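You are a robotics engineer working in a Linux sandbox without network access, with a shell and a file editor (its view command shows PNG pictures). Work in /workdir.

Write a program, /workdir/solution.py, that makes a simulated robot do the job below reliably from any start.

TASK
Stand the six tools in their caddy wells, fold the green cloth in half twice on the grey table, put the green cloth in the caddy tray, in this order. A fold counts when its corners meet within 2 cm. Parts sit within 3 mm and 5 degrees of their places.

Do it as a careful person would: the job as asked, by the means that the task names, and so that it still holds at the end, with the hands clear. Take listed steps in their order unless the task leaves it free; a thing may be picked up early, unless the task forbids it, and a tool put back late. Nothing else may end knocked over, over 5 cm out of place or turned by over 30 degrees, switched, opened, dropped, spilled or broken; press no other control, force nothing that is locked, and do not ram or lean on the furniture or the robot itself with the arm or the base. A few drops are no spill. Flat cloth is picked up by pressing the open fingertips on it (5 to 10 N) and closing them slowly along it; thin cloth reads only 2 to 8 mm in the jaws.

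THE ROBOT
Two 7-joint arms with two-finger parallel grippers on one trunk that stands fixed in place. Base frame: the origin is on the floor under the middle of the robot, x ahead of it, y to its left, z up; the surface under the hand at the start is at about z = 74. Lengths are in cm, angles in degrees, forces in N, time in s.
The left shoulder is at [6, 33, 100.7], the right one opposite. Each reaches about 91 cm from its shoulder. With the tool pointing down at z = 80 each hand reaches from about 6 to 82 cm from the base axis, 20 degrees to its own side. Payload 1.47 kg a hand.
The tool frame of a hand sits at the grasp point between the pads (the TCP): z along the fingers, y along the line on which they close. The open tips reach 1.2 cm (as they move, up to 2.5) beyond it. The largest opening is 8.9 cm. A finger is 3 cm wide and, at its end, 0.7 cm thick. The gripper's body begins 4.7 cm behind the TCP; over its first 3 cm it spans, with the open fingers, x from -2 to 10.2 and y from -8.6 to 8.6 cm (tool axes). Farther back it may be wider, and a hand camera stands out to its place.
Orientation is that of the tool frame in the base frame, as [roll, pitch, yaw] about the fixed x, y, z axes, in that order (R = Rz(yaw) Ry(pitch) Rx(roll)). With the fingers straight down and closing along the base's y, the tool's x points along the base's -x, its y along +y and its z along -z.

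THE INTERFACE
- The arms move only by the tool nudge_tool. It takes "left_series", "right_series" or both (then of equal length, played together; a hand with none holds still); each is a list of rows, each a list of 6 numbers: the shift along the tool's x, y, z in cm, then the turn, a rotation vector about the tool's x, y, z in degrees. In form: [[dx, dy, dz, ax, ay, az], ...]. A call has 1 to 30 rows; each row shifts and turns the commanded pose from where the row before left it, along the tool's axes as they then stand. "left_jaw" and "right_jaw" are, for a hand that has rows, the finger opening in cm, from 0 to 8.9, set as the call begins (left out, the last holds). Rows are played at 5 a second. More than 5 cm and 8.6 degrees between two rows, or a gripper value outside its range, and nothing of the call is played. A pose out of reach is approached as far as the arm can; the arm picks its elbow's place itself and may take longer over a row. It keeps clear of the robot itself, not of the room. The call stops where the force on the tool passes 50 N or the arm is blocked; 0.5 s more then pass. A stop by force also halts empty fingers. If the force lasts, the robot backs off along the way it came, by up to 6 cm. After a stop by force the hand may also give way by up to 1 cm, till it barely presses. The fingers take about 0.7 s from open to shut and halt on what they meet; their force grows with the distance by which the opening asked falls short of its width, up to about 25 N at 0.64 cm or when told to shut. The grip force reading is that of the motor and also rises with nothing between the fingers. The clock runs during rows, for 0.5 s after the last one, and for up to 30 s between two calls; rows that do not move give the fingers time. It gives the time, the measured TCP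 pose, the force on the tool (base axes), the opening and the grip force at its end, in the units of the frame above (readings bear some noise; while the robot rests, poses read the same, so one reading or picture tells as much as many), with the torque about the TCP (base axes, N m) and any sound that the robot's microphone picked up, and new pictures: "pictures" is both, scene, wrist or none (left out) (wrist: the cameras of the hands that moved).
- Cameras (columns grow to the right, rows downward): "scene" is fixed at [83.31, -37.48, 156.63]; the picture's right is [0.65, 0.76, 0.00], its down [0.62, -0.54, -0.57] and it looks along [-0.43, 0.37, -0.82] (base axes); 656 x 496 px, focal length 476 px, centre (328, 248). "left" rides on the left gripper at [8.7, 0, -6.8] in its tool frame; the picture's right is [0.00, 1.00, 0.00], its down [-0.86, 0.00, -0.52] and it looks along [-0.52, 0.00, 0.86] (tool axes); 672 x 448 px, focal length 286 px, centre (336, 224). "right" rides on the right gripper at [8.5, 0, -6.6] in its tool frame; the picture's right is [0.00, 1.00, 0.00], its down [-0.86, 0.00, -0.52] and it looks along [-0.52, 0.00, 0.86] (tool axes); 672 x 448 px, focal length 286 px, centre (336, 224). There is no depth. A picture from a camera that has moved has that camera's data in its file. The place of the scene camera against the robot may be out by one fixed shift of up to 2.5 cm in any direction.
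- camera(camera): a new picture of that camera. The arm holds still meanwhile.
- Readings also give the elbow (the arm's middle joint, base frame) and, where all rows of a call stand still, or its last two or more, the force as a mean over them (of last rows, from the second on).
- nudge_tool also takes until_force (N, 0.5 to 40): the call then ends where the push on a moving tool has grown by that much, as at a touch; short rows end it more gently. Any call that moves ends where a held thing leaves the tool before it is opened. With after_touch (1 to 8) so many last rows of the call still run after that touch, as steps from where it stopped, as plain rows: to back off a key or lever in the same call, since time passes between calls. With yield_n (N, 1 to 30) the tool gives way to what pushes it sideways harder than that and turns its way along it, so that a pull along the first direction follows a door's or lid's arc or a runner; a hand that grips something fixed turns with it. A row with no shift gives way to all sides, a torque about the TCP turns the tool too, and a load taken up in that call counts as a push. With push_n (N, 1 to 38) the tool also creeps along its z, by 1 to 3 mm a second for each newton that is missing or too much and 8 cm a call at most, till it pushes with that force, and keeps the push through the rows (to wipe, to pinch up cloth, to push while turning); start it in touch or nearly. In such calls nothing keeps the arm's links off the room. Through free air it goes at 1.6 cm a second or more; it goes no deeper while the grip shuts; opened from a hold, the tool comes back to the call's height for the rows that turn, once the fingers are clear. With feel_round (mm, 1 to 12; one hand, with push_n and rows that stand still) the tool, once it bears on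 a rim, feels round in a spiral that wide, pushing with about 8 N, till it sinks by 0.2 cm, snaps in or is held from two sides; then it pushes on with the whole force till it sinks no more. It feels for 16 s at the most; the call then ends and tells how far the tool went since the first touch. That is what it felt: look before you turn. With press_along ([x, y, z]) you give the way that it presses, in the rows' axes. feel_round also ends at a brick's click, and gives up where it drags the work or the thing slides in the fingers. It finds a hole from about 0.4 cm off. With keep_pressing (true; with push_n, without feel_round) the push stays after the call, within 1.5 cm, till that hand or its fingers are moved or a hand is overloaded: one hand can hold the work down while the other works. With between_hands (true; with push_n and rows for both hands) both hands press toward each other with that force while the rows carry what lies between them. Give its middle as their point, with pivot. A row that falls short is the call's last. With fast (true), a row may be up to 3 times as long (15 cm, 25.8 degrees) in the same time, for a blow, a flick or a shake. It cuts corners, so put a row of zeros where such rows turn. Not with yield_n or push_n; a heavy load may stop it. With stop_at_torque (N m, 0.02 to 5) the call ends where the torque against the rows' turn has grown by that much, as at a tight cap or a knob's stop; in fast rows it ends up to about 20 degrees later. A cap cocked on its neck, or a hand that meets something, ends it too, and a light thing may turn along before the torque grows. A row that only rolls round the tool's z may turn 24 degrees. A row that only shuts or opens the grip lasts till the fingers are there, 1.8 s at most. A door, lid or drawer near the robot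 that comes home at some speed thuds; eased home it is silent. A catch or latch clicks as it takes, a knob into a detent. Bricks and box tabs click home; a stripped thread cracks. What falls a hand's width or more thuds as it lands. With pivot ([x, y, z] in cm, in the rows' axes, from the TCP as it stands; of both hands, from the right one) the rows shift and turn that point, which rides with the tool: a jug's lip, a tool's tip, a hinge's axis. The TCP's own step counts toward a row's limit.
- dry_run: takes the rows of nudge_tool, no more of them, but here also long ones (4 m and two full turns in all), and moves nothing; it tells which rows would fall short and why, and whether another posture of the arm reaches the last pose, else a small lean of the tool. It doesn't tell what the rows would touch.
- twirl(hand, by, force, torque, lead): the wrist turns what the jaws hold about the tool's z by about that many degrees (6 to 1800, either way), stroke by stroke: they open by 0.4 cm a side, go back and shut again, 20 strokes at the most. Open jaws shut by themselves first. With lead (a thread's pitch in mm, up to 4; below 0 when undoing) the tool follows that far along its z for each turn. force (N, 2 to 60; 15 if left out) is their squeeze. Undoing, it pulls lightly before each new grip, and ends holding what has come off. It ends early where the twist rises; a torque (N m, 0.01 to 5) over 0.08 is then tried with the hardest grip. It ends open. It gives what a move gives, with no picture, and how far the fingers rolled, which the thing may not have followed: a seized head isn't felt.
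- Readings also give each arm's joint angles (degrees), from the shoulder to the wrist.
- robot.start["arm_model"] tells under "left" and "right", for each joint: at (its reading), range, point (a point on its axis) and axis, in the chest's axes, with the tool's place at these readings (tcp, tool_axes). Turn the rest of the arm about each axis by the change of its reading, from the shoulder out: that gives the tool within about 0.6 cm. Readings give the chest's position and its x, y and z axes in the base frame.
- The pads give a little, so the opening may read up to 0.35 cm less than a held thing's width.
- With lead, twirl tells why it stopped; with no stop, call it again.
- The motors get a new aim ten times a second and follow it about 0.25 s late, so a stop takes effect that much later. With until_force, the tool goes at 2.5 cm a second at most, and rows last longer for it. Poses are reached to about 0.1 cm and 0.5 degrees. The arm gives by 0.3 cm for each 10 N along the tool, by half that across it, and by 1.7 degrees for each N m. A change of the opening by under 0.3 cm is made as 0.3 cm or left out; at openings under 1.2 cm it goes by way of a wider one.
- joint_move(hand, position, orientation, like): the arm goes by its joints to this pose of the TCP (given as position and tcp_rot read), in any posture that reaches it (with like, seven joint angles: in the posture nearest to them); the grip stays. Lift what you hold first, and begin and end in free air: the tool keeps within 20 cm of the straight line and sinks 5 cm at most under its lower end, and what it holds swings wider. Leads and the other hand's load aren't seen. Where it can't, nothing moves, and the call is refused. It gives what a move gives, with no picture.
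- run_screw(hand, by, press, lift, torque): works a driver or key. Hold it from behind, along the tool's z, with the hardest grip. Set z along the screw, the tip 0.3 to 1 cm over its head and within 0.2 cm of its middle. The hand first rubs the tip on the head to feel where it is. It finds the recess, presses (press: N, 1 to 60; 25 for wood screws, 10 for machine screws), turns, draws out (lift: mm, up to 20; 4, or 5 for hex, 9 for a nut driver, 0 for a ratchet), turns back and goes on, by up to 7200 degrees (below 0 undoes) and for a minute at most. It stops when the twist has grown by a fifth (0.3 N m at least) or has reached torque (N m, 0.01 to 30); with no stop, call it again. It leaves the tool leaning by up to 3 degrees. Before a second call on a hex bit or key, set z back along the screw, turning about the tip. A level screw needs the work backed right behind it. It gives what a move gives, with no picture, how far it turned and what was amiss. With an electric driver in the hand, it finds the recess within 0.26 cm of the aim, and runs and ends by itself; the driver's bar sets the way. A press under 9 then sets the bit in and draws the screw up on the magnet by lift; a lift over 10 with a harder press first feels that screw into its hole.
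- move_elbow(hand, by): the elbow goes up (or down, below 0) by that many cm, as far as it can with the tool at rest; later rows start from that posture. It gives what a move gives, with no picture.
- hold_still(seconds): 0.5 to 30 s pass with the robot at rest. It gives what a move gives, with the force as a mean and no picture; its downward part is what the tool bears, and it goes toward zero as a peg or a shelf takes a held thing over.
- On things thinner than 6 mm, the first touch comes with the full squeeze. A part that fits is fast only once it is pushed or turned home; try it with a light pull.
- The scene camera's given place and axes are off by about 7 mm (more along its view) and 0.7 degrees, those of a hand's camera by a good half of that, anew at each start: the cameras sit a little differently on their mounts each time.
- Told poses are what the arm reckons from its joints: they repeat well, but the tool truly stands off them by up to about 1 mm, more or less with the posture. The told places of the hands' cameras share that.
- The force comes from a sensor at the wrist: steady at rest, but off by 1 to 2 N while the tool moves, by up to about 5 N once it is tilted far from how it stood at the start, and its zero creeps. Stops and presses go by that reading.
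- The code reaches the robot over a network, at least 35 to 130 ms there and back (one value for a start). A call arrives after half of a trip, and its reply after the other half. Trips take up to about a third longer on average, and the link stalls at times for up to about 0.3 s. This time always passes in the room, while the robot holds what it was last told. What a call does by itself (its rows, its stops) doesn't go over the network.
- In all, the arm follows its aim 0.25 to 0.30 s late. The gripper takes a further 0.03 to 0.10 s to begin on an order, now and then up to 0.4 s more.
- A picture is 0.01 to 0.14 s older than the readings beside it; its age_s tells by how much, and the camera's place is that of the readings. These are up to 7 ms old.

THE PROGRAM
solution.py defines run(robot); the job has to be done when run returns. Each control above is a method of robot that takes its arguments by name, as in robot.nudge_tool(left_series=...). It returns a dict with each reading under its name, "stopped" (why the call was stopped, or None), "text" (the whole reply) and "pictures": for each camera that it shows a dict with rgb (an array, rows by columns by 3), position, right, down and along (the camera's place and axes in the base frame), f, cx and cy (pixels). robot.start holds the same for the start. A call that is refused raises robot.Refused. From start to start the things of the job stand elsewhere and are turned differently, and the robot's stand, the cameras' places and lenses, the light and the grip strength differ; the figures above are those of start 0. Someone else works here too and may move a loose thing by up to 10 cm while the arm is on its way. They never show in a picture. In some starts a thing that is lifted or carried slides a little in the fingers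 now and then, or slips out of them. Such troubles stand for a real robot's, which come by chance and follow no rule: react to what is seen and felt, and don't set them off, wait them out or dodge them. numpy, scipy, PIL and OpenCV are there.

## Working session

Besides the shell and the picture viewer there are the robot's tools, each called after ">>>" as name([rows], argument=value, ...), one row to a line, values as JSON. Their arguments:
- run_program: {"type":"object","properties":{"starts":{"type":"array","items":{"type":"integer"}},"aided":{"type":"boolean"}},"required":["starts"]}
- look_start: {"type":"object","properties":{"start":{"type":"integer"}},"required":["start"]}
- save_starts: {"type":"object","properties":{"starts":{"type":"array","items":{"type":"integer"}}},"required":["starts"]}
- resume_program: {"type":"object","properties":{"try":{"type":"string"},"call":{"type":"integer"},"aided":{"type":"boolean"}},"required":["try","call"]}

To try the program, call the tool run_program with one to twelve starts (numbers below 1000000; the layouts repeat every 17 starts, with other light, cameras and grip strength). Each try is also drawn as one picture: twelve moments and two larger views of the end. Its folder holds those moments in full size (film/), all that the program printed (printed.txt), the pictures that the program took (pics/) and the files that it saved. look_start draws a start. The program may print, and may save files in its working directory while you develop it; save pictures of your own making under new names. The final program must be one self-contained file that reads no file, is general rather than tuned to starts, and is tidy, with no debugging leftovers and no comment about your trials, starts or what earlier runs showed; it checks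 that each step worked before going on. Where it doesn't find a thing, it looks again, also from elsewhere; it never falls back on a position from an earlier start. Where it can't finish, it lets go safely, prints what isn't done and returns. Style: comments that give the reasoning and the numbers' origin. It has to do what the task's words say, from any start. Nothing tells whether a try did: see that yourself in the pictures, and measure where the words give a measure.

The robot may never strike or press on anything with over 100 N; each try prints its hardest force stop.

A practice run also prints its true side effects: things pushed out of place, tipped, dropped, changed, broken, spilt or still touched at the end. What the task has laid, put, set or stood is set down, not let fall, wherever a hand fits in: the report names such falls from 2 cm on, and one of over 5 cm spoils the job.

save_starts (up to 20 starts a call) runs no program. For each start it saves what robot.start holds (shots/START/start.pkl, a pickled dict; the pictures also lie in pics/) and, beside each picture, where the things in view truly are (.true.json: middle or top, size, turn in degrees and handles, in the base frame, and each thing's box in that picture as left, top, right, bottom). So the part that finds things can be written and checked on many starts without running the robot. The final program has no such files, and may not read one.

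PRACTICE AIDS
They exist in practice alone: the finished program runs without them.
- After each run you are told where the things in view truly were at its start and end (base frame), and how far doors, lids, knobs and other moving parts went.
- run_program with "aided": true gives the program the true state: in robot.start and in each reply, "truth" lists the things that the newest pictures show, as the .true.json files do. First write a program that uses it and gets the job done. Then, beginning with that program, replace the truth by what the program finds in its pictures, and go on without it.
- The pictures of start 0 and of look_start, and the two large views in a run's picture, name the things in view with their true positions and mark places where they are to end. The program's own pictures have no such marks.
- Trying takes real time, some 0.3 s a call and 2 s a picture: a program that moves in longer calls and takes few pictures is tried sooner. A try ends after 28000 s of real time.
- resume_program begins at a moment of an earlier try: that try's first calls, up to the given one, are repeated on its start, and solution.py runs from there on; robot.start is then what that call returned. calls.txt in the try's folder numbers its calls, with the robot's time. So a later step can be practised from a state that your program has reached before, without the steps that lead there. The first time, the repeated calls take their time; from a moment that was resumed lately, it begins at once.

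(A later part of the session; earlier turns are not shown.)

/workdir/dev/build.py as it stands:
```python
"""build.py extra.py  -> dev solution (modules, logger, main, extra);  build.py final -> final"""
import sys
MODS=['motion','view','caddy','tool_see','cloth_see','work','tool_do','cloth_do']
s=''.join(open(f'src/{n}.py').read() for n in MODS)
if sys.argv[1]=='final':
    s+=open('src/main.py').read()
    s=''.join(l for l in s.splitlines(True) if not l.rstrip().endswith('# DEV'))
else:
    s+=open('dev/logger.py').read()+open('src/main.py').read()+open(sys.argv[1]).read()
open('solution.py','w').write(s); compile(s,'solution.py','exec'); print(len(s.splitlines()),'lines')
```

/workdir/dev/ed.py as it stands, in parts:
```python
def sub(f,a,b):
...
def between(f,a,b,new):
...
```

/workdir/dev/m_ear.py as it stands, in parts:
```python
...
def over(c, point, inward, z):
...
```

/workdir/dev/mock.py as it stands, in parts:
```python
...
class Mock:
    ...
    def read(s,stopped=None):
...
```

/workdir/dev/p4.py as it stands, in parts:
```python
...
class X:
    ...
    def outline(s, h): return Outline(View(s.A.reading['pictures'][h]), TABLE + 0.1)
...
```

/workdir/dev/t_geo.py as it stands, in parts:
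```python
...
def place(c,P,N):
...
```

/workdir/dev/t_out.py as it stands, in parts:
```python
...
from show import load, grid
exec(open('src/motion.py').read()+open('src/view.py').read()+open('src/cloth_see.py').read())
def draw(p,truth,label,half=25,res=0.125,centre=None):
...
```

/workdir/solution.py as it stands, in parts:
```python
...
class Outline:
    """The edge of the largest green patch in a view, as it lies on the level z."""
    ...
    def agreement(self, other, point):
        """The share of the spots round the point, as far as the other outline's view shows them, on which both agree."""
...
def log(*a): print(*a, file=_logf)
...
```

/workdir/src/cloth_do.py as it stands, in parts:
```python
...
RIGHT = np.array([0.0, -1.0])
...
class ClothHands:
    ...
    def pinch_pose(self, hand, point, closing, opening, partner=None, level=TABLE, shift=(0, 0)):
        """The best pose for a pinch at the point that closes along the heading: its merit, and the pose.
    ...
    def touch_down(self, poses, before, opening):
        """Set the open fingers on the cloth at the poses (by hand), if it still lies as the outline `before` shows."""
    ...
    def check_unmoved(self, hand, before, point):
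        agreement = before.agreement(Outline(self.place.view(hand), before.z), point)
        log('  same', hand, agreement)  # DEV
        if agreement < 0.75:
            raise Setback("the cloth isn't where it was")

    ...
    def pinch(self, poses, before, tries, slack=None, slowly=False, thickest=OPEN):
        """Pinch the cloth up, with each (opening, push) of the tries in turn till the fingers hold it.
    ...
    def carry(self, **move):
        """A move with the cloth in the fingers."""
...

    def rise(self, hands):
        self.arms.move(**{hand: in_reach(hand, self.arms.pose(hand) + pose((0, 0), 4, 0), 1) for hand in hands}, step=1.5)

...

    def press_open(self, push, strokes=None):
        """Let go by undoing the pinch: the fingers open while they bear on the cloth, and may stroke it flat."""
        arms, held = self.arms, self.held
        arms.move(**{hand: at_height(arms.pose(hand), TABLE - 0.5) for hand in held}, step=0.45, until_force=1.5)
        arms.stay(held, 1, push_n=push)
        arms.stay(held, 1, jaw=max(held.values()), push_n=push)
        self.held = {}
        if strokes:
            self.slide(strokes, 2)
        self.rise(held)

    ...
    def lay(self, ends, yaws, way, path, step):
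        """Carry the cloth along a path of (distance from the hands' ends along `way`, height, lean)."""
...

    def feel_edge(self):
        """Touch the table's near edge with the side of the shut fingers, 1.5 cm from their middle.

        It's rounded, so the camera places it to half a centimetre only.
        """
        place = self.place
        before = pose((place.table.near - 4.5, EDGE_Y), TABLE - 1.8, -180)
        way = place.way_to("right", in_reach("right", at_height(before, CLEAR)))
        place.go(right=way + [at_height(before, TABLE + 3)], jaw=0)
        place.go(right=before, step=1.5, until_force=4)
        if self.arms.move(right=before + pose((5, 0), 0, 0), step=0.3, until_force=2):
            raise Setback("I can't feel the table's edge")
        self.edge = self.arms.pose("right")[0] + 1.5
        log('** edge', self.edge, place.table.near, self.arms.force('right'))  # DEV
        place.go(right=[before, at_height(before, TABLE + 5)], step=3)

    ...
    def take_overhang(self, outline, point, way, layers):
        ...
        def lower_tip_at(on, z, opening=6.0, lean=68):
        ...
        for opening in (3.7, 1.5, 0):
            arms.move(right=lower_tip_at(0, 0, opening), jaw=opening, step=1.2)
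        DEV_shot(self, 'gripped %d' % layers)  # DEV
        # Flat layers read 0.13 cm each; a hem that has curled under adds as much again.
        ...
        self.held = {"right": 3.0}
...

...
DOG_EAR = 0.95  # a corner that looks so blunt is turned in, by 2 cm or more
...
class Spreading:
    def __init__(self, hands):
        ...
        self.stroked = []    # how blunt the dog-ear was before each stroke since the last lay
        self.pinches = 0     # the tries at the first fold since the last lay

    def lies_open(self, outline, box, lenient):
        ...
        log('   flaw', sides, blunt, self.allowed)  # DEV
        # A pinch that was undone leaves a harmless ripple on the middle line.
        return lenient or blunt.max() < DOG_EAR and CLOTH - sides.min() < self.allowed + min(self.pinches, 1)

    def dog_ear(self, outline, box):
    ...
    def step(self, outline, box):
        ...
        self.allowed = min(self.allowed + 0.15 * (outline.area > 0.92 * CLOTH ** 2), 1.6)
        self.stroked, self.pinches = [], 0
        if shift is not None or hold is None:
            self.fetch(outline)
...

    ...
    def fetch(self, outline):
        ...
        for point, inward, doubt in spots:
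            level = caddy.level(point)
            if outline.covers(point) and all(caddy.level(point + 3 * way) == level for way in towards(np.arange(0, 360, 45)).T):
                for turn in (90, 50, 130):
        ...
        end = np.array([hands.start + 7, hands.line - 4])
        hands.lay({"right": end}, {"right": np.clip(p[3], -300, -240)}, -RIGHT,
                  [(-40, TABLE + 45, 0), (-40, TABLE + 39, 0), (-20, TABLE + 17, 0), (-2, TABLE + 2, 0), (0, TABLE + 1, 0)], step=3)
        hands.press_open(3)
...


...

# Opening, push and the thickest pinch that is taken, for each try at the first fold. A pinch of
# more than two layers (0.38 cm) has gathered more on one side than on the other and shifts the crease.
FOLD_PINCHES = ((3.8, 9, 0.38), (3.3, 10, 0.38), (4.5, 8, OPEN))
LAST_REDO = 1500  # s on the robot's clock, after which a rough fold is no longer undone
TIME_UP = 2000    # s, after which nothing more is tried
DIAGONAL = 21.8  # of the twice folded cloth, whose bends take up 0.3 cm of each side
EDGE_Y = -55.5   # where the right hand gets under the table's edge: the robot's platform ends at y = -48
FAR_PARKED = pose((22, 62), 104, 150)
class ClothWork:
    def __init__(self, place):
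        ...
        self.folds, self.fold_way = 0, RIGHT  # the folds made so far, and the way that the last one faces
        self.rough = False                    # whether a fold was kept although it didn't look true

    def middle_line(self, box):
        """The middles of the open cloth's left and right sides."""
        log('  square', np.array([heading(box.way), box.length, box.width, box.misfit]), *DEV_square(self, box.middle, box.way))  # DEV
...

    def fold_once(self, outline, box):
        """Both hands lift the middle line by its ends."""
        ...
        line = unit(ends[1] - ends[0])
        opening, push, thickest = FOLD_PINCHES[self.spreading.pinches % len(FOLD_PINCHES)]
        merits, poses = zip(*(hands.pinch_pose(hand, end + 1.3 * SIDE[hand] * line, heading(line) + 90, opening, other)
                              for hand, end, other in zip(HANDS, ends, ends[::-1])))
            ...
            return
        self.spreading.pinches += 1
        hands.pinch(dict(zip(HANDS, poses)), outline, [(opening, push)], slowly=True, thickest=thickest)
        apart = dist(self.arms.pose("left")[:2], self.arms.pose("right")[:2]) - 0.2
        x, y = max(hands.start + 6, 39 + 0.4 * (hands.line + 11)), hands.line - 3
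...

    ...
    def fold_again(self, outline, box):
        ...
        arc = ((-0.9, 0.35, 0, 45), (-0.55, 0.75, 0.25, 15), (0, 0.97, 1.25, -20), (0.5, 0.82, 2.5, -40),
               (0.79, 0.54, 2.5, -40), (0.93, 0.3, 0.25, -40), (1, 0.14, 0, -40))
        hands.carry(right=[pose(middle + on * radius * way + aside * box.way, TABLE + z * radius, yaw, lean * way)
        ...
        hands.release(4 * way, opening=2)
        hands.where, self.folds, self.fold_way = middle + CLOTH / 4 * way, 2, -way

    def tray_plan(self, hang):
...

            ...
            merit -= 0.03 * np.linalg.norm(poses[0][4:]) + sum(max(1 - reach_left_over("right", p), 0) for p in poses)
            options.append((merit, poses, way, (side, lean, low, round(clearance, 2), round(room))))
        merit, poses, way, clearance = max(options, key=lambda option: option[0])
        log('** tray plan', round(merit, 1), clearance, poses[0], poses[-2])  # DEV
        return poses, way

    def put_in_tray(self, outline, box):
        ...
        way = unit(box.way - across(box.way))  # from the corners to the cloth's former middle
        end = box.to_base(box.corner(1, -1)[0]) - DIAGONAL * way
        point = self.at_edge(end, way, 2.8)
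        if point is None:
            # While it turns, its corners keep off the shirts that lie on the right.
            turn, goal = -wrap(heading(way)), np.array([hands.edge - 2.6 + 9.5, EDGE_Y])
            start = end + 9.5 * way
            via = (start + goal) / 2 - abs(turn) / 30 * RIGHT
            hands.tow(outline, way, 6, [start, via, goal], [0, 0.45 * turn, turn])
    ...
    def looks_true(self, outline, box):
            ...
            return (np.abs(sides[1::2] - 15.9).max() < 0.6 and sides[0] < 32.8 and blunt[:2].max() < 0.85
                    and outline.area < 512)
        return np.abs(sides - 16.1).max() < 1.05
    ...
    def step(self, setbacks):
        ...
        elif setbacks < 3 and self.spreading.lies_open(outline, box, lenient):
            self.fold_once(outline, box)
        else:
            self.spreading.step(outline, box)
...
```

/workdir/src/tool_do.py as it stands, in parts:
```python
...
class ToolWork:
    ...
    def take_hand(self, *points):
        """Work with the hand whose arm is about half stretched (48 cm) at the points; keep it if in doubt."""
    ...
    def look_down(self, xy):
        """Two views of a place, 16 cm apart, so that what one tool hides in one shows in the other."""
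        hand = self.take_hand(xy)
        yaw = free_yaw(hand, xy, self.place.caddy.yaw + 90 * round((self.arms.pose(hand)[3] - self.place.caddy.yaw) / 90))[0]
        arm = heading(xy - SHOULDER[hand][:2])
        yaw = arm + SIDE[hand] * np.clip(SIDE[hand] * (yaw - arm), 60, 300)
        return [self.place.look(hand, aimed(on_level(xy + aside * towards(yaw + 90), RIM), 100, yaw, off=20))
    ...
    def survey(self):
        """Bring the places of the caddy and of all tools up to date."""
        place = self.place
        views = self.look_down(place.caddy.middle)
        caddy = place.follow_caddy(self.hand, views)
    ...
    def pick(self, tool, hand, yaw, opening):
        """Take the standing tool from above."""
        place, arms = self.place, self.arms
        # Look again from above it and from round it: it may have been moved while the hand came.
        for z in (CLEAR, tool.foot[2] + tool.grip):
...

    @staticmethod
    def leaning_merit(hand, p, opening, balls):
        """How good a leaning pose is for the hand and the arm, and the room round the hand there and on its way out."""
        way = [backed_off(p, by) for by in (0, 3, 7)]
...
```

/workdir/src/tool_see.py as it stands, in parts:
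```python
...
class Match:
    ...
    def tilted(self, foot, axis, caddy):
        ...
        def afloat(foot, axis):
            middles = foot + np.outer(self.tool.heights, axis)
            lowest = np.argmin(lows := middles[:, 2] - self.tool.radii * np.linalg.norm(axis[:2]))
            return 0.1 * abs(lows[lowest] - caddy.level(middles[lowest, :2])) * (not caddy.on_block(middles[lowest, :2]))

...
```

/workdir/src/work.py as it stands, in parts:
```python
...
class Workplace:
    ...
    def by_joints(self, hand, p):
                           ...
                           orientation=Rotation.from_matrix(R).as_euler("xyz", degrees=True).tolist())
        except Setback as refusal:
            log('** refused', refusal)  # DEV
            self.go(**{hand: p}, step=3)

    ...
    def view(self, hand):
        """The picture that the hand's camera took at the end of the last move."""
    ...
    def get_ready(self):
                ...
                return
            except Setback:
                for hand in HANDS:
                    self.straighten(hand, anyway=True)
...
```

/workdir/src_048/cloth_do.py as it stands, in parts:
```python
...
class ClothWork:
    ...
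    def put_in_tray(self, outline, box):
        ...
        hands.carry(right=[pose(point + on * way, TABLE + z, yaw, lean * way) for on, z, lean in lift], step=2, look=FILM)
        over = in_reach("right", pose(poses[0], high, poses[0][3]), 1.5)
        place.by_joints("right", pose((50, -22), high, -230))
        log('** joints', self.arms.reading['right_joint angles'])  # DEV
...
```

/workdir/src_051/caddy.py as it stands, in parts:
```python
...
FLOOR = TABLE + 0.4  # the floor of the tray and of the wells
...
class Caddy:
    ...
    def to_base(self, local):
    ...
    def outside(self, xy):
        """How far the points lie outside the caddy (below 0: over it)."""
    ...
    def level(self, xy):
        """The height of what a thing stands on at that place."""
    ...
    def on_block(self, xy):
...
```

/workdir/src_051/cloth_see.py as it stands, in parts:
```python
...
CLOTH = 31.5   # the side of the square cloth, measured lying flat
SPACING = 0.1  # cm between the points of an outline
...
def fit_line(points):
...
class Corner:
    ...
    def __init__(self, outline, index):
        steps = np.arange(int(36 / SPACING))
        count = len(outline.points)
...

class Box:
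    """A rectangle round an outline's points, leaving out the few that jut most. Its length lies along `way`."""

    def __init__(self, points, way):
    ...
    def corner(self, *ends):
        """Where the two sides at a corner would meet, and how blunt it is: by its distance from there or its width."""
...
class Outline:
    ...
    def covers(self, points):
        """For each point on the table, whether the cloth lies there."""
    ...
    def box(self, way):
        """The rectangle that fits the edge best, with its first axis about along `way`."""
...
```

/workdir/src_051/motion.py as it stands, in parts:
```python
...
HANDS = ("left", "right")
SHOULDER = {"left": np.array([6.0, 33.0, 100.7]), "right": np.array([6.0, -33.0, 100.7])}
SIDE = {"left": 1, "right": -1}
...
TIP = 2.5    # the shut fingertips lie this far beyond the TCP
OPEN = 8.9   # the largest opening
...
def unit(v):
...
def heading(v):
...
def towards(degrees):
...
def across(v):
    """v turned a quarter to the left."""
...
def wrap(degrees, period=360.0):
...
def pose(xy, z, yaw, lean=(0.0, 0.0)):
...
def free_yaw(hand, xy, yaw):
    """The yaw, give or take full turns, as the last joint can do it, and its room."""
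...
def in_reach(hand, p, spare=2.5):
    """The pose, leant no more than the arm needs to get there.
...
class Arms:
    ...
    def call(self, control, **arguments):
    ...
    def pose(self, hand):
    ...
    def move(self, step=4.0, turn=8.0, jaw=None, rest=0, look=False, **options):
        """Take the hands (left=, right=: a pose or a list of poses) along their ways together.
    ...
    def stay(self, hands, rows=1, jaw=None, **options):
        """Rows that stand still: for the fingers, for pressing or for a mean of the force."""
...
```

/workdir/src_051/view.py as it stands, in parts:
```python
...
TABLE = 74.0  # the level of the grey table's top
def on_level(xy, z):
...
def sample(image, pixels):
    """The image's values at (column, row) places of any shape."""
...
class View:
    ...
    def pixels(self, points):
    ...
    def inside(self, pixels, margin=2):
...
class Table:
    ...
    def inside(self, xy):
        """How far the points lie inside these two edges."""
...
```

```bash
cd /workdir && cp -r src src_052 && cat dev/m_cloth.py dev/m_f2.py && python3 - <<'E'
import sys; sys.path.insert(0,'dev')
from ed import *
f='src/cloth_do.py'
# a failed fold pinch leads to a new lay
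sub(f,'''        self.pinches = 0     # the tries at the first fold since the last lay
''','''        self.ridged = False  # whether it was pinched since the last lay; the ridge would spoil another pinch
''')
sub(f,'''        # A pinch that was undone leaves a harmless ripple on the middle line.
        return lenient or blunt.max() < DOG_EAR and CLOTH - sides.min() < self.allowed + min(self.pinches, 1)
''','''        return lenient or not self.ridged and blunt.max() < DOG_EAR and CLOTH - sides.min() < self.allowed
''')
sub(f,'''        self.stroked, self.pinches = [], 0
''','''        self.stroked, self.ridged = [], False
''')
between(f,'# Opening, push and the thickest pinch','LAST_REDO =','''# The opening and the push for the first fold, taken in turn when a pinch fails.
FOLD_PINCHES = ((3.8, 9), (3.6, 10), (4.5, 8))
# Two layers read up to this. A thicker pinch has gathered more on one side than on the other and shifts the crease.
TWO_LAYERS = 0.4
''')
sub(f,'''LAST_REDO = 1500  # s on the robot's clock, after which a rough fold is no longer undone
TIME_UP = 2000    # s, after which nothing more is tried
DIAGONAL = 21.8  # of the twice folded cloth, whose bends take up 0.3 cm of each side
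EDGE_Y = -55.5   # where''','''LAST_REDO = 1650  # s on the robot's clock, after which a rough fold is no longer undone
TIME_UP = 2200    # s, after which nothing more is tried
DIAGONAL = 21.8   # of the twice folded cloth, whose bends take up 0.3 cm of each side
EDGE_Y = -55.5    # where''')
sub(f,'''        self.rough = False                    # whether a fold was kept although it didn't look true
''','''        self.rough = False                    # whether a fold was kept although it didn't look true
        self.patted = False                   # whether the four corners have been pressed down
        self.fold_pinches = itertools.cycle(FOLD_PINCHES)
''')
sub(f,'''    def fold_once(self, outline, box):''','''    def fold_once(self, outline, box, lenient):''')
sub(f,'''        opening, push, thickest = FOLD_PINCHES[self.spreading.pinches % len(FOLD_PINCHES)]
''','''        opening, push = next(self.fold_pinches)
''')
sub(f,'''        self.spreading.pinches += 1
        hands.pinch(dict(zip(HANDS, poses)), outline, [(opening, push)], slowly=True, thickest=thickest)
''','''        self.spreading.ridged = True
        hands.pinch(dict(zip(HANDS, poses)), outline, [(opening, push)], slowly=True, thickest=OPEN if lenient else TWO_LAYERS)
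''')
sub(f,'self.fold_once(outline, box)\n','self.fold_once(outline, box, lenient)\n')
sub(f,'and outline.area < 512)','and outline.area < 517)')
# pat
sub(f,'''    def feel_edge(self):''','''    def pat(self, outline, corner, inward):
        """Press a corner flat with the shut fingers."""
        p = self.pinch_pose("right", corner + 1.6 * inward, heading(inward), 0)[1]
        self.touch_down({"right": p}, outline, 0)
        self.arms.stay(["right"], 4, push_n=8)
        self.rise(["right"])

    def feel_edge(self):''')
sub(f,'''        end = box.to_base(box.corner(1, -1)[0]) - DIAGONAL * way
''','''        end = box.to_base(box.corner(1, -1)[0]) - DIAGONAL * way
        if not self.patted:
            # A corner that was once creased curls up, by up to 2 cm.
            self.patted = True
            hands.pat(outline, end, way)
            return
''')
sub(f,'''        hands.where, self.folds, self.fold_way = middle + CLOTH / 4 * way, 2, -way
''','''        hands.where, self.folds, self.fold_way, self.patted = middle + CLOTH / 4 * way, 2, -way, False
''')
sub(f,'(0.93, 0.3, 0.25, -40), (1, 0.14, 0, -40))','(0.92, 0.3, 0.25, -40), (0.99, 0.14, 0, -40))')
sub(f,'''            arms.move(right=lower_tip_at(0, 0, opening), jaw=opening, step=1.2)
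''','''            arms.move(right=lower_tip_at(0, 0, opening), jaw=opening, step=1.2, rest=2 * (opening == 0))
''')
E
grep -n "pinches" src/cloth_do.py
```

```text
SPREADS = 6
def run(robot):
    place = Workplace(Logged(robot))
    place.find_caddy()
    for t in place.tools:
        q = place.arms.robot.truth(t.name)
        if q: t.foot = on_level(q['centre'][:2], FLOOR)
    place.calibrate("right")
    for t in place.tools:
        if t.foot is None: t.foot = on_level(place.caddy.to_base(TRAY_MIDDLE), FLOOR)
    c = ClothWork(place)
    c.put_in_tray = lambda *a: (_ for _ in ()).throw(GiveUp('folded'))
    try:
        c.run()
    except (Setback, GiveUp) as e:
        print('END', e)
BIAS = 0.15; FOLD1 = (4.5, 8); SWAY = 2
def guarded(c, f, *a):
    try: return f(c, *a)
    except (ValueError, TypeError, IndexError) as e: log("SETBACK code", repr(e))
    except Setback as s:
        log('SETBACK', s); c.hands.put_down()
        if 'get there' in str(s):
            for h in HANDS: c.place.straighten(h); c.place.park(h)
def close(c, hs, opening, push, step=0.75):
    c.arms.stay(hs, 2, push_n=push)
    for g in (*np.arange(opening - step, 1.4, -step), 0): c.arms.stay(hs, 1, jaw=g, push_n=push)
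def shot(c, box, label):
    c.arms.stay(HANDS, 1, pictures='wrist'); C = DEV_corners(c); C0 = c.C0
    way = across(box.way); sg = np.sign((C0[:, :2] - box.middle) @ way); inward = -sg * ((C - C0)[:, :2] @ way)
    top = np.array([C0[k, 2] >= C0[sg == sg[k], 2].max() for k in range(4)])
    log('**', label, 'gaps', c.arms.gap('left'), c.arms.gap('right'), 'top %.1f bottom %.1f' % (inward[top].sum(), inward[~top].sum()), c.arms.robot.n)
def turned(p, about, by, to):
    R = np.array([towards(by), across(towards(by))]).T
    return pose(to + R @ (p[:2] - about), p[2], p[3] + by, R @ p[4:])
def fold2(c, outline, box, names, leans=(22, 10), inset=(2.0, 1.7)):
    hands, arms = c.hands, c.arms; c.C0 = DEV_corners(c); v = box.way
    poses = {}
    for hand, end, lean, ins in zip(HANDS, (1, -1), leans, inset):
        mid = np.mean([box.edge(1, s, end * 2.5, 3.5, end * 6) for s in (1, -1)])
        point = box.to_base((box.edge(0, end, 0, 2.5) - end * ins, mid))
        poses[hand] = pose(point, TABLE + 1.5 * np.sin(np.radians(lean)), free_yaw(hand, point, heading(v))[0], -lean * end * v)
    log('  poses', poses, reach_left_over('left', poses['left']))
    L, R = poses['left'], poses['right']
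    c.place.go(left=c.place.way_to('left', at_height(L, CLEAR) + pose((0, 12), 0, 0)), right=c.place.way_to('right', at_height(R, CLEAR) + pose(-5 * v, 0, 0)), jaw=4.5)
    c.place.go(left=[at_height(L, CLEAR - 2), at_height(L, TABLE + 3)], right=[at_height(R, CLEAR - 2) + pose(-3 * v, 0, 0), at_height(R, TABLE + 3)], step=3)
    def down(hs): arms.move(**{h: at_height(poses[h], poses[h][2] - 0.5) for h in hs}, step=0.45, until_force=3)
    for k, name in enumerate(names):
        hs = HANDS if k == 0 else ['right']
        opening = 6.0 if name == 'wide' else 4.5
        if k == 0 and name in ('first', 'wide'):
            down(['left']); close(c, ['left'], 4.5, 7); hs = ['right']
            arms.move(left=at_height(L, L[2] + 1.5), right=at_height(R, TABLE + 3.5), jaw={'right': opening}, step=1); shot(c, box, 'left')
        elif k: arms.stay(['right'], 1, jaw=opening)
        down(hs)
        if name == 'expose':
            arms.stay(hs, 1, push_n=3); hands.slide({'right': 1.2 * v}, 3)
            arms.move(right=[at_height(R, R[2] + 1) + pose(1.2 * v, 0, 0), at_height(R, R[2] + 1)], step=1); shot(c, box, 'exposed'); down(['right'])
        close(c, hs, opening, 14 if name == 'hard' else 8); hands.held = {h: 4.5 for h in HANDS}
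        arms.move(**{h: at_height(poses[h], poses[h][2] + 1.5) for h in HANDS}, step=1); shot(c, box, name)
        if 0.32 <= arms.gap('right') <= 0.55 or k == len(names) - 1: break
        arms.move(right=at_height(R, R[2] - 0.5), step=0.45, until_force=1.5)
        arms.stay(['right'], 1, push_n=6); arms.stay(['right'], 1, jaw=opening, push_n=6)
        arms.move(right=at_height(R, R[2] + 2), step=1)
    hands.carry(**{h: at_height(poses[h], TABLE + 6) for h in HANDS}, step=1.5); shot(c, box, 'up6')
    by = wrap(90 - heading(v)); x, y = 35, hands.line - 8
    ends = {h: turned(poses[h], L[:2], by, np.array([x, y])) for h in HANDS}
    ways = {h: [at_height(poses[h], TABLE + 17.5) + pose((3, 0), 0, 0)] for h in HANDS}
    for s in (0.25, 0.5, 0.75, 1):
        to = (1 - s) * (L[:2] + (3, 0)) + s * np.array([x + 26, y])
        for h in HANDS: ways[h].append(in_reach(h, at_height(turned(poses[h], L[:2], s * by, to), TABLE + 17.5)))
    hands.carry(**ways, step=2.5, turn=6, rest=2); shot(c, box, 'hang'); log('** hang', DEV_meet(c), np.round(DEV_corners(c) - arms.pose('right')[:3], 1).tolist())
    path = ((-25, 14.2, 0), (-17, 12.3, 0), (-13.5, 11, 0), (-2, 2.1, 20), (0, 1.2, 20)); way = -AHEAD
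    hands.carry(**{h: [in_reach(h, pose(e[:2] + on * way, TABLE + z, e[3], e[4:] - lean * way)) for on, z, lean in path] for h, e in ends.items()}, step=2)
    shot(c, box, 'laid'); log('** laid', DEV_meet(c))
    hands.release(2.5 * way, opening=1.5)
    hands.where, hands.laid_at = np.array([x + 7, y - 6]), None; c.folds, c.fold_way = 2, way
def to_fold1(c, n=7, allowed=1.3):
    c.allowed = allowed
    for k in range(n):
        o = c.hands.look(0); DEV_state(c, o, o.box(RIGHT))
        if (ends := c.middle_line(o)) is not None: guarded(c, lambda c: c.fold_once(o, ends))
        elif k < n - 1: c.allowed += 0.2 * (o.area > 930); guarded(c, lambda c: c.spreading.step(o))
        if c.folds: return True
def bare(robot):
    place = Workplace(Logged(robot)); place.find_caddy()
    for t in place.tools:
        tr = place.arms.robot.truth(t.name)
        if tr: t.foot = on_level(tr['centre'][:2], FLOOR)
    place.calibrate('right')
    c = ClothWork(place)
    c.rng = np.random.default_rng(int(abs(sum(robot.start['left_joint angles']) * 100 + sum(robot.start['right_position']) * 1000)))
    return c
def run(robot):
    c = bare(robot)
    if not to_fold1(c, 6): return
    o = c.hands.look(1); box = o.box(c.fold_way); DEV_state(c, o, box)
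    names = list(c.rng.permutation(['plain', 'first', 'wide', 'expose', 'hard']))[:3]
    guarded(c, fold2, o, box, names)
    o = c.hands.look(2); DEV_state(c, o, o.box(c.fold_way))
583:        self.fold_pinches = itertools.cycle(FOLD_PINCHES)
613:        opening, push = next(self.fold_pinches)
```

```bash
cd /workdir && python3 - <<'E'
import sys; sys.path.insert(0,'dev')
from ed import *
f='src/cloth_do.py'
sub(f,'''            options.append((merit, poses, way, (side, lean, low, round(clearance, 2), round(room))))
        merit, poses, way, clearance = max(options, key=lambda option: option[0])
        log('** tray plan', round(merit, 1), clearance, poses[0], poses[-2])  # DEV
        return poses, way
''','''            options.append((merit, poses, way))
        return max(options, key=lambda option: option[0])[1:]
''')
sub(f,'''        agreement = before.agreement(Outline(self.place.view(hand), before.z), point)
        log('  same', hand, agreement)  # DEV
        if agreement < 0.75:
''','''        if before.agreement(Outline(self.place.view(hand), before.z), point) < 0.75:
''')
f='src/work.py'
sub(f,'''        except Setback as refusal:
            log('** refused', refusal)  # DEV
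''','''        except Setback:
''')
f='src/motion.py'
s=open(f).read()
open(f,'w').write('''"""Stand six tools in their caddy wells, fold the green cloth twice and lay it in the caddy's tray.

All is found with the hand cameras, which are first calibrated on the caddy. Both parts of the
job are loops that look at the work, do what it needs next and look again, so that a slip or a
thing that was moved is put right by the next round. Lengths are in cm, angles in degrees.
"""
'''+s)
E
python3 dev/build.py final; python3 -m pyflakes solution.py; python3 -m pycodestyle --max-line-length=130 solution.py 2>/dev/null | head; awk 'length>125{print FILENAME": "FNR": "length}' solution.py; grep -n -i -E "DEV|log\(|truth|print\(|start [0-9]|trial|run [0-9]" solution.py; python3 - <<'E'
import ast,re
s=open('/workdir/solution.py').read(); t=ast.parse(s)
# names that are stored but never read
for fn in [n for n in ast.walk(t) if isinstance(n,ast.FunctionDef)]:
    st={n.id for n in ast.walk(fn) if isinstance(n,ast.Name) and isinstance(n.ctx,ast.Store)}|{a.arg for a in fn.args.args}
    ld={n.id for n in ast.walk(fn) if isinstance(n,ast.Name) and isinstance(n.ctx,ast.Load)}
    u=st-ld-{'_','self'}
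    if u: print(fn.name,u)
for n in ast.walk(t):
    if isinstance(n,(ast.FunctionDef,ast.ClassDef)) and len(re.findall(r'\b'+n.name+r'\b',s))<2: print('unused',n.name)
    if isinstance(n,ast.Attribute) and isinstance(n.ctx,ast.Store):
        if not any(isinstance(m,ast.Attribute) and m.attr==n.attr and isinstance(m.ctx,ast.Load) for m in ast.walk(t)): print('attr',n.attr)
for n in t.body:
    if isinstance(n,ast.Assign):
        for x in ast.walk(n.targets[0]):
            if isinstance(x,ast.Name) and len(re.findall(r'\b'+x.id+r'\b',s))<2: print('const',x.id)
E
```

```text
2174 lines
solution.py: 1158: 131
solution.py: 1614: 129
solution.py: 1784: 126
solution.py: 1890: 127
solution.py: 1892: 130
solution.py: 1904: 128
solution.py: 1918: 132
solution.py: 1986: 127
solution.py: 2084: 127
298:        self.shade = cv2.GaussianBlur(np.log(self.rgb.mean(axis=2) + 0.08), (0, 0), 0.7)
520:    trial = mount
522:        view.set_mount(trial)
524:        caddy, trial, share = fit_caddy([view], [edges], caddy, mount, leeway)
2168:        print("The folds don't look true: the corners may lie over 2 cm apart." if cloth.rough else "Done.")
2171:        print(f"Not done: {'; '.join(JOB[done:])} ({trouble}).")
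stand {'arms'}
python3.13: No module named pyflakes
```

```bash
cd /workdir && grep -n -E "\.lengths|_straight_length|\.edges\b|\.index\b|\.centre\b|\.whole|\.off\b|\.seen\b" src/cloth_*.py | cut -c1-140; awk 'length>120{print FILENAME": "FNR": "$0}' src/*.py | grep -v "# DEV"
```

```text
src/cloth_do.py:55:                if outline.whole or attempt >= 2:
src/cloth_do.py:250:            point = outline.centre + on * way + aside * across(way)
src/cloth_do.py:532:        spots += [(edge + 3 * unit(outline.centre - edge), outline.centre - edge, 6) for edge in outline.points[::20]]
src/cloth_see.py:33:        lines, self.lengths, wobble = [], [], 0.0
src/cloth_see.py:36:            seen = outline.seen[(index + way * steps) % count]
src/cloth_see.py:40:            self.lengths.append(self._straight_length(arm, seen))
src/cloth_see.py:41:        self.edges = [direction for _, direction in lines]
src/cloth_see.py:42:        self.angle = np.degrees(np.arccos(np.clip(self.edges[0] @ self.edges[1], -1, 1)))
src/cloth_see.py:43:        self.inward = unit(self.edges[0] + self.edges[1])
src/cloth_see.py:44:        self.index, self.point = index, outline.points[index]
src/cloth_see.py:54:    def _straight_length(arm, seen):
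src/cloth_see.py:74:        self.off = np.abs((np.abs(self.points) - self.size / 2).max(axis=1))
src/cloth_see.py:75:        self.misfit = self.off.max()
src/cloth_see.py:109:        self.area, self.corners, self.whole = 0.0, [], False
src/cloth_see.py:122:        self.centre = np.array([moments["m10"], moments["m01"]]) / moments["m00"]
src/cloth_see.py:128:        self.seen = view.inside(pixels) & (sample(cv2.dilate(black, np.ones((9, 9))), pixels) == 0)
src/cloth_see.py:129:        self.whole = self.seen.mean() > 0.99
src/cloth_see.py:134:        clear = ndimage.minimum_filter1d(self.seen, 31, mode="wrap")
src/cloth_see.py:151:        steps = int(wrap(b.index - a.index, len(self.points)))
src/cloth_see.py:152:        edge = self.points[(a.index + np.sign(steps) * np.arange(abs(steps))) % len(self.points)]
src/cloth_see.py:158:        rough = min(boxes, key=lambda box: box.off.mean()).way
src/cloth_see.py:160:        return min(boxes, key=lambda box: box.off.mean())
src/caddy.py: 170:         return np.r_[((view.pixels(points + on_level(shift, 0.0)) - found[own]) * sideways[own]).sum(axis=1), shift / 0.2]
src/cloth_do.py: 171:         self.arms.move(**{hand: in_reach(hand, self.arms.pose(hand) + pose((0, 0), 4, 0), 1) for hand in hands}, step=1.5)
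src/cloth_do.py: 178:             self.arms.move(**{hand: in_reach(hand, self.arms.pose(hand) + pose(way, 0.2, 0), 1) for hand in hands}, step=1.5)
src/cloth_do.py: 238:         swept = np.min([self.place.caddy.outside(edge - share * shifts[:, None]).min(axis=1) for share in (0, 0.3, 0.6)], axis=0)
src/cloth_do.py: 397:             merit, p = self.hands.pinch_pose(hand, tip.point + depth * tip.inward + shift, heading(tip.inward) + 90 + turn,
src/cloth_do.py: 411:             merit, p = self.hands.pinch_pose(hand, on_edge + depth * self.inward, heading(onward), 3.2, on_edge + 23 * onward)
src/cloth_do.py: 448:             # One that a stroke leaves as it was lies underneath, where its crease keeps it. The cloth is turned over then.
src/cloth_do.py: 499:             hands.pinch(poses, outline, ((3.2, 6), (4.2, 8)), slack={hand: 1.2 * SIDE[hand] * hold.along for hand in HANDS})
src/cloth_do.py: 521:         # Each corner sticks down out of its pinch. It's set down with a move toward the other hand, so that it's laid outward.
src/cloth_do.py: 523:         hands.carry(**{hand: [in_reach(hand, pose(ends[hand] + sway * RIGHT, TABLE + z[hand], yaws[hand])) for sway, z in landing]
src/cloth_do.py: 535:             if outline.covers(point) and all(caddy.level(point + 3 * way) == level for way in towards(np.arange(0, 360, 45)).T):
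src/cloth_do.py: 550:                   [(-40, TABLE + 45, 0), (-40, TABLE + 39, 0), (-20, TABLE + 17, 0), (-2, TABLE + 2, 0), (0, TABLE + 1, 0)], step=3)
src/cloth_do.py: 621:         hands.pinch(dict(zip(HANDS, poses)), outline, [(opening, push)], slowly=True, thickest=OPEN if lenient else TWO_LAYERS)
src/cloth_do.py: 720:         hands.carry(right=[via, in_reach("right", pose(poses[0], high, poses[0][3]), 1.5), poses[0]], step=2.5, turn=6, rest=4)
src/cloth_see.py: 143:         """The share of the spots round the point, as far as the other outline's view shows them, on which both agree."""
src/tool_do.py: 34:         yaw = free_yaw(hand, xy, self.place.caddy.yaw + 90 * round((self.arms.pose(hand)[3] - self.place.caddy.yaw) / 90))[0]
src/tool_do.py: 96:         vias = [(start[:2] + end[:2]) / 2] + [self.place.caddy.to_base((u, w)) for u in range(-8, 9, 2) for w in range(-12, 10, 3)]
src/tool_see.py: 158:             return 0.1 * abs(lows[lowest] - caddy.level(middles[lowest, :2])) * (not caddy.on_block(middles[lowest, :2]))
src/work.py: 46:             self.arms.call("joint_move", hand=hand, position=(p[:3] - TIP * R[:, 2]).tolist(), like=[float(a) for a in like],
```

```bash
cd /workdir && python3 - <<'E'
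import sys; sys.path.insert(0,'dev')
from ed import *
f='src/cloth_see.py'
between(f,'        steps = np.arange(int(36 / SPACING))','        self.index, self.point = index','''        lines, wobble = [], 0.0
        for way in (1, -1):
            # Each edge is taken from 0.4 to 2.6 cm off the tip, which is rounded in the picture.
            arm = outline.points[(index + way * np.arange(4, 26)) % len(outline.points)]
            middle, direction = fit_line(arm)
            wobble = max(wobble, np.std((arm - middle) @ across(direction)))
            lines.append((middle, direction))
        (_, first), (_, second) = lines
        self.angle, self.inward = np.degrees(np.arccos(np.clip(first @ second, -1, 1))), unit(first + second)
''')
between(f,'''
    @staticmethod
    def _straight_length''','''

class Box:''','')
sub(f,'''        self.seen = view.inside(pixels) & (sample(cv2.dilate(black, np.ones((9, 9))), pixels) == 0)
        self.whole = self.seen.mean() > 0.99''','''        seen = view.inside(pixels) & (sample(cv2.dilate(black, np.ones((9, 9))), pixels) == 0)
        self.whole = seen.mean() > 0.99''')
sub(f,'ndimage.minimum_filter1d(self.seen, 31','ndimage.minimum_filter1d(seen, 31')
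sub(f,'''"""The share of the spots round the point, as far as the other outline's view shows them, on which both agree."""''',
'''"""The share of the spots round the point on which both outlines agree, of those that the other's view shows."""''')
sub('src/caddy.py','''        return np.r_[((view.pixels(points + on_level(shift, 0.0)) - found[own]) * sideways[own]).sum(axis=1), shift / 0.2]''',
'''        off = view.pixels(points + on_level(shift, 0.0)) - found[own]
        return np.r_[(off * sideways[own]).sum(axis=1), shift / 0.2]''')
f='src/cloth_do.py'
between(f,'    def rise(self, hands):','    def press_open','''    def rise(self, hands, by=4.0, way=(0, 0)):
        poses = {hand: in_reach(hand, self.arms.pose(hand) + pose(way, by, 0), 1) for hand in hands}
        self.arms.move(**poses, step=1.5)

    def release(self, way=(0, 0), opening=3.0):
        """Open, draw the fingers off the cloth along `way`, and rise."""
        hands, self.held = list(self.held), {}
        if hands:
            self.arms.stay(hands, jaw=opening)
            self.rise(hands, 0.2, way)
            self.rise(hands)

''')
sub(f,'''        swept = np.min([self.place.caddy.outside(edge - share * shifts[:, None]).min(axis=1) for share in (0, 0.3, 0.6)], axis=0)
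        trouble = np.maximum([np.linalg.norm(there - SHOULDER["left"][:2], axis=1) - 70,
                              5 - self.place.caddy.outside(there),
                              30 * (min(2, self.place.caddy.outside(outline.points).min()) - swept),''',
'''        outside = self.place.caddy.outside
        swept = np.min([outside(edge - share * shifts[:, None]).min(axis=1) for share in (0, 0.3, 0.6)], axis=0)
        trouble = np.maximum([np.linalg.norm(there - SHOULDER["left"][:2], axis=1) - 70,
                              5 - outside(there),
                              30 * (min(2, outside(outline.points).min()) - swept),''')
sub(f,'''            merit, p = self.hands.pinch_pose(hand, tip.point + depth * tip.inward + shift, heading(tip.inward) + 90 + turn,
                                             3.5, other and other.point + 3 * other.inward + shift)''',
'''            point, partner = tip.point + depth * tip.inward + shift, other.point + 3 * other.inward + shift
            merit, p = self.hands.pinch_pose(hand, point, heading(tip.inward) + 90 + turn, 3.5, partner)''')
sub(f,'''            merit, p = self.hands.pinch_pose(hand, on_edge + depth * self.inward, heading(onward), 3.2, on_edge + 23 * onward)''',
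'''            point, partner = on_edge + depth * self.inward, on_edge + 23 * onward
            merit, p = self.hands.pinch_pose(hand, point, heading(onward), 3.2, partner)''')
sub(f,'''            # One that a stroke leaves as it was lies underneath, where its crease keeps it. The cloth is turned over then.''',
'''            # One that a stroke leaves as it was lies underneath, kept by its crease. Then the cloth is turned over.''')
sub(f,'''            hands.pinch(poses, outline, ((3.2, 6), (4.2, 8)), slack={hand: 1.2 * SIDE[hand] * hold.along for hand in HANDS})''',
'''            slack = {hand: 1.2 * SIDE[hand] * hold.along for hand in HANDS}
            hands.pinch(poses, outline, ((3.2, 6), (4.2, 8)), slack)''')
sub(f,'''        # Each corner sticks down out of its pinch. It's set down with a move toward the other hand, so that it's laid outward.''',
'''        # Each corner sticks down out of its pinch. Set down with a move toward the other hand, it's laid outward.''')
sub(f,'''        hands.carry(**{hand: [in_reach(hand, pose(ends[hand] + sway * RIGHT, TABLE + z[hand], yaws[hand])) for sway, z in landing]
                       for hand in HANDS}, step=1)''','''        hands.carry(**{hand: [in_reach(hand, pose(ends[hand] + sway * RIGHT, TABLE + z[hand], yaws[hand]))
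                              for sway, z in landing] for hand in HANDS}, step=1)''')
sub(f,'''            level = caddy.level(point)
            if outline.covers(point) and all(caddy.level(point + 3 * way) == level for way in towards(np.arange(0, 360, 45)).T):''',
'''            level, ring = caddy.level(point), point + 3 * towards(np.arange(0, 360, 45)).T
            if outline.covers(point) and all(caddy.level(spot) == level for spot in ring):''')
sub(f,'''        hands.lay({"right": end}, {"right": np.clip(p[3], -300, -240)}, -RIGHT,
                  [(-40, TABLE + 45, 0), (-40, TABLE + 39, 0), (-20, TABLE + 17, 0), (-2, TABLE + 2, 0), (0, TABLE + 1, 0)], step=3)''',
'''        path = [(on, TABLE + z, 0) for on, z in ((-40, 45), (-40, 39), (-20, 17), (-2, 2), (0, 1))]
        hands.lay({"right": end}, {"right": np.clip(p[3], -300, -240)}, -RIGHT, path, step=3)''')
sub(f,'''        hands.pinch(dict(zip(HANDS, poses)), outline, [(opening, push)], slowly=True, thickest=OPEN if lenient else TWO_LAYERS)''',
'''        thickest = OPEN if lenient else TWO_LAYERS
        hands.pinch(dict(zip(HANDS, poses)), outline, [(opening, push)], slowly=True, thickest=thickest)''')
sub(f,'''        hands.carry(right=[via, in_reach("right", pose(poses[0], high, poses[0][3]), 1.5), poses[0]], step=2.5, turn=6, rest=4)''',
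'''        over = in_reach("right", pose(poses[0], high, poses[0][3]), 1.5)
        hands.carry(right=[via, over, poses[0]], step=2.5, turn=6, rest=4)''')
f='src/tool_do.py'
sub(f,'''        hand = self.take_hand(xy)
        yaw = free_yaw(hand, xy, self.place.caddy.yaw + 90 * round((self.arms.pose(hand)[3] - self.place.caddy.yaw) / 90))[0]
''','''        hand = self.take_hand(xy)
        yaw = self.arms.pose(hand)[3]
        yaw = free_yaw(hand, xy, yaw - wrap(yaw - self.place.caddy.yaw, 90))[0]  # square to the caddy
''')
sub(f,'''        vias = [(start[:2] + end[:2]) / 2] + [self.place.caddy.to_base((u, w)) for u in range(-8, 9, 2) for w in range(-12, 10, 3)]''',
'''        grid = list(itertools.product(range(-8, 9, 2), range(-12, 10, 3)))
        vias = [(start[:2] + end[:2]) / 2, *self.place.caddy.to_base(grid)]''')
sub(f,'''        place, arms = self.place, self.arms
        well = on_level(place.caddy.well(tool.well), FLOOR)''','''        place = self.place
        well = on_level(place.caddy.well(tool.well), FLOOR)''')
sub('src/tool_see.py','''            lowest = np.argmin(lows := middles[:, 2] - self.tool.radii * np.linalg.norm(axis[:2]))
            return 0.1 * abs(lows[lowest] - caddy.level(middles[lowest, :2])) * (not caddy.on_block(middles[lowest, :2]))''',
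'''            lows = middles[:, 2] - self.tool.radii * np.linalg.norm(axis[:2])
            xy = middles[lows.argmin(), :2]
            return 0.0 if caddy.on_block(xy) else 0.1 * abs(lows.min() - caddy.level(xy))''')
sub('src/work.py','''            self.arms.call("joint_move", hand=hand, position=(p[:3] - TIP * R[:, 2]).tolist(), like=[float(a) for a in like],
                           orientation=Rotation.from_matrix(R).as_euler("xyz", degrees=True).tolist())''',
'''            self.arms.call("joint_move", hand=hand, position=(p[:3] - TIP * R[:, 2]).tolist(),
                           orientation=Rotation.from_matrix(R).as_euler("xyz", degrees=True).tolist(),
                           like=[float(angle) for angle in like])''')
E
awk 'length>120{print FILENAME": "FNR": "$0}' src/*.py | grep -v "# DEV"; cat dev/mock.py; sed -n 25,50p src/cloth_see.py
```

```text
"""kinematic stand-in for the robot: runs the cloth actions on saved outlines to catch coding errors"""
from lib import *
import os
os.chdir('/tmp'); 
exec(src('motion','view','caddy','tool_see','cloth_see','work','tool_do','cloth_do')); exec(open('/workdir/dev/logger.py').read()); os.chdir('/workdir')
log=print if os.environ.get('V') else (lambda *a:None)
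SWAY=2; RIDGE=6.5; LEAN=8; HOVER=.5; BIAS=.2; FOLD1=(4.5,8)
class Mock:
    Refused=KeyError; n=0
    def __init__(s):
        s.P={'left':pose((34,14),102,90),'right':pose((40,-40),110,-180)}; s.S={h:(p[:3]-TIP*axes(p)[:,2],axes(p)) for h,p in s.P.items()}; s.g={'left':8.9,'right':8.9}; s.yaw={h:p[3] for h,p in s.P.items()}; s.t=0; s.start=s.read()
    def truth(s,n): return None
    def read(s,stopped=None):
        r={'stopped':stopped,'pictures':{},'time_s':s.t}
        for h,(t,R) in s.S.items():
            tip=t+TIP*R[:,2]; j7=SIDE[h]*(s.yaw[h]-heading(tip[:2]-SHOULDER[h][:2]))-180
            if abs(j7)>172: print('   J7',h,round(j7),tip)
            r.update({h+'_position':t,h+'_tcp_rot':Rotation.from_matrix(R).as_euler('xyz',degrees=True),h+'_finger_gap':s.g[h],h+'_grip_force':20,h+'_force':[0,0,0],h+'_joint angles':[0]*6+[j7]})
        return r
    def nudge_tool(s,**a):
        hs=[h for h in HANDS if h+'_series' in a]; n=len(a[hs[0]+'_series']); assert all(len(a[h+'_series'])==n for h in hs) and 1<=n<=30
        s.t+=n*.2+.6; json.dumps(a)
        for h in hs:
            if h+'_jaw' in a: s.g[h]=max(a[h+'_jaw'],s.thick)
        for k in range(n):
            for h in hs:
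                row=np.array(a[h+'_series'][k]); assert np.linalg.norm(row[:3])<5 and np.linalg.norm(row[3:])<8.6,row
                t,R=s.S[h]; s.S[h]=(t+R@row[:3],R@Rotation.from_rotvec(row[3:],degrees=True).as_matrix()); s.yaw[h]+=wrap(heading(-s.S[h][1][:2,0])-s.yaw[h])
            if 'until_force' in a and s.S['right'][1][2,2]<-.6 and (any(s.S[h][0][2]<TABLE+2.6 for h in hs) or (a['until_force']==1.5 and hs==['right'] and dist(s.S['left'][0],s.S['right'][0])>22 and s.S['right'][0][2]>100)): return s.read('touch')
        return s.read()
    def move_elbow(s,**a): json.dumps(a); return s.read()
    def joint_move(s,**a): json.dumps(a); return s.read()
def setup(run):
    if not any(l.startswith('calibrated') for l in open(run+'/log.txt')): run='runs/037_start0'
    L=[l for l in open(run+'/log.txt') if l.startswith('calibrated')][-1]
    place=Workplace(Mock()); place.caddy=Caddy(np.array(re.findall(r'\[([^\]]*)\]',L)[0].split(),float)); place.table.near,place.table.left=map(float,L.split()[-2:])
    for t in place.tools: t.foot=on_level(place.caddy.well(t.well),FLOOR)
    return place,run
Outline.agreement=lambda *a:1

for run in sorted(glob.glob('runs/'+sys.argv[1])):
    for l in open(run+'/log.txt'):
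        if not l.startswith(('== spread','== fold')): continue
        place,cal=setup(run)
        n=int(l.split()[-1]); d=load(f'{run}/r{n:03d}.pkl'); v=View(d['pictures']['right'],mount_of(cal)); o=Outline(v,TABLE+.12)
        place.view=lambda h:v; place.follow_caddy=lambda *a:place.caddy; c=ClothWork(place); c.spreading.allowed=3; c.hands.laid_at=0; c.hands.look=lambda f:o; c.hands.edge=23.5 if place.table.near>22 else 18.5
        c.folds=int(l[7]) if 'fold' in l else 0
        if c.folds: c.fold_way=(-AHEAD if c.folds==1 else -AHEAD) if o.points[:,0].min()>c.hands.edge else (-RIGHT if c.folds==1 else towards(45))
        Mock.thick=.25*max(c.folds,1); w='f%d'%c.folds; c.spreading.stroked=[1.2]*(n%2)
        try: c.step(0)
        except Setback as s: w='SB '+str(s); c.hands.put_down()
        print(run[5:],n,w,'>',c.folds,'%.0fs'%place.arms.robot.t,end='; ')
    print()


class Corner:
    """A jutting point of the cloth's outline, with the two edges that run from it."""

    def __init__(self, outline, index):
        lines, wobble = [], 0.0
        for way in (1, -1):
            # Each edge is taken from 0.4 to 2.6 cm off the tip, which is rounded in the picture.
            arm = outline.points[(index + way * np.arange(4, 26)) % len(outline.points)]
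            middle, direction = fit_line(arm)
            wobble = max(wobble, np.std((arm - middle) @ across(direction)))
            lines.append((middle, direction))
        (_, first), (_, second) = lines
        self.angle, self.inward = np.degrees(np.arccos(np.clip(first @ second, -1, 1))), unit(first + second)
        self.index, self.point = index, outline.points[index]
        meeting = crossing(*lines[0], *lines[1]) if 25 < self.angle < 150 else self.point
        blunt = dist(meeting, self.point)
        if blunt < 0.5:
            self.point = meeting
        # A corner of the cloth itself that lies flat is square, sharp and straight-edged;
        # what a fold makes of the outline seldom is all three. Under 1 is a sure one.
        self.doubt = np.linalg.norm([(self.angle - 90) / 9, blunt / 0.55, wobble / 0.06])


class Box:
```

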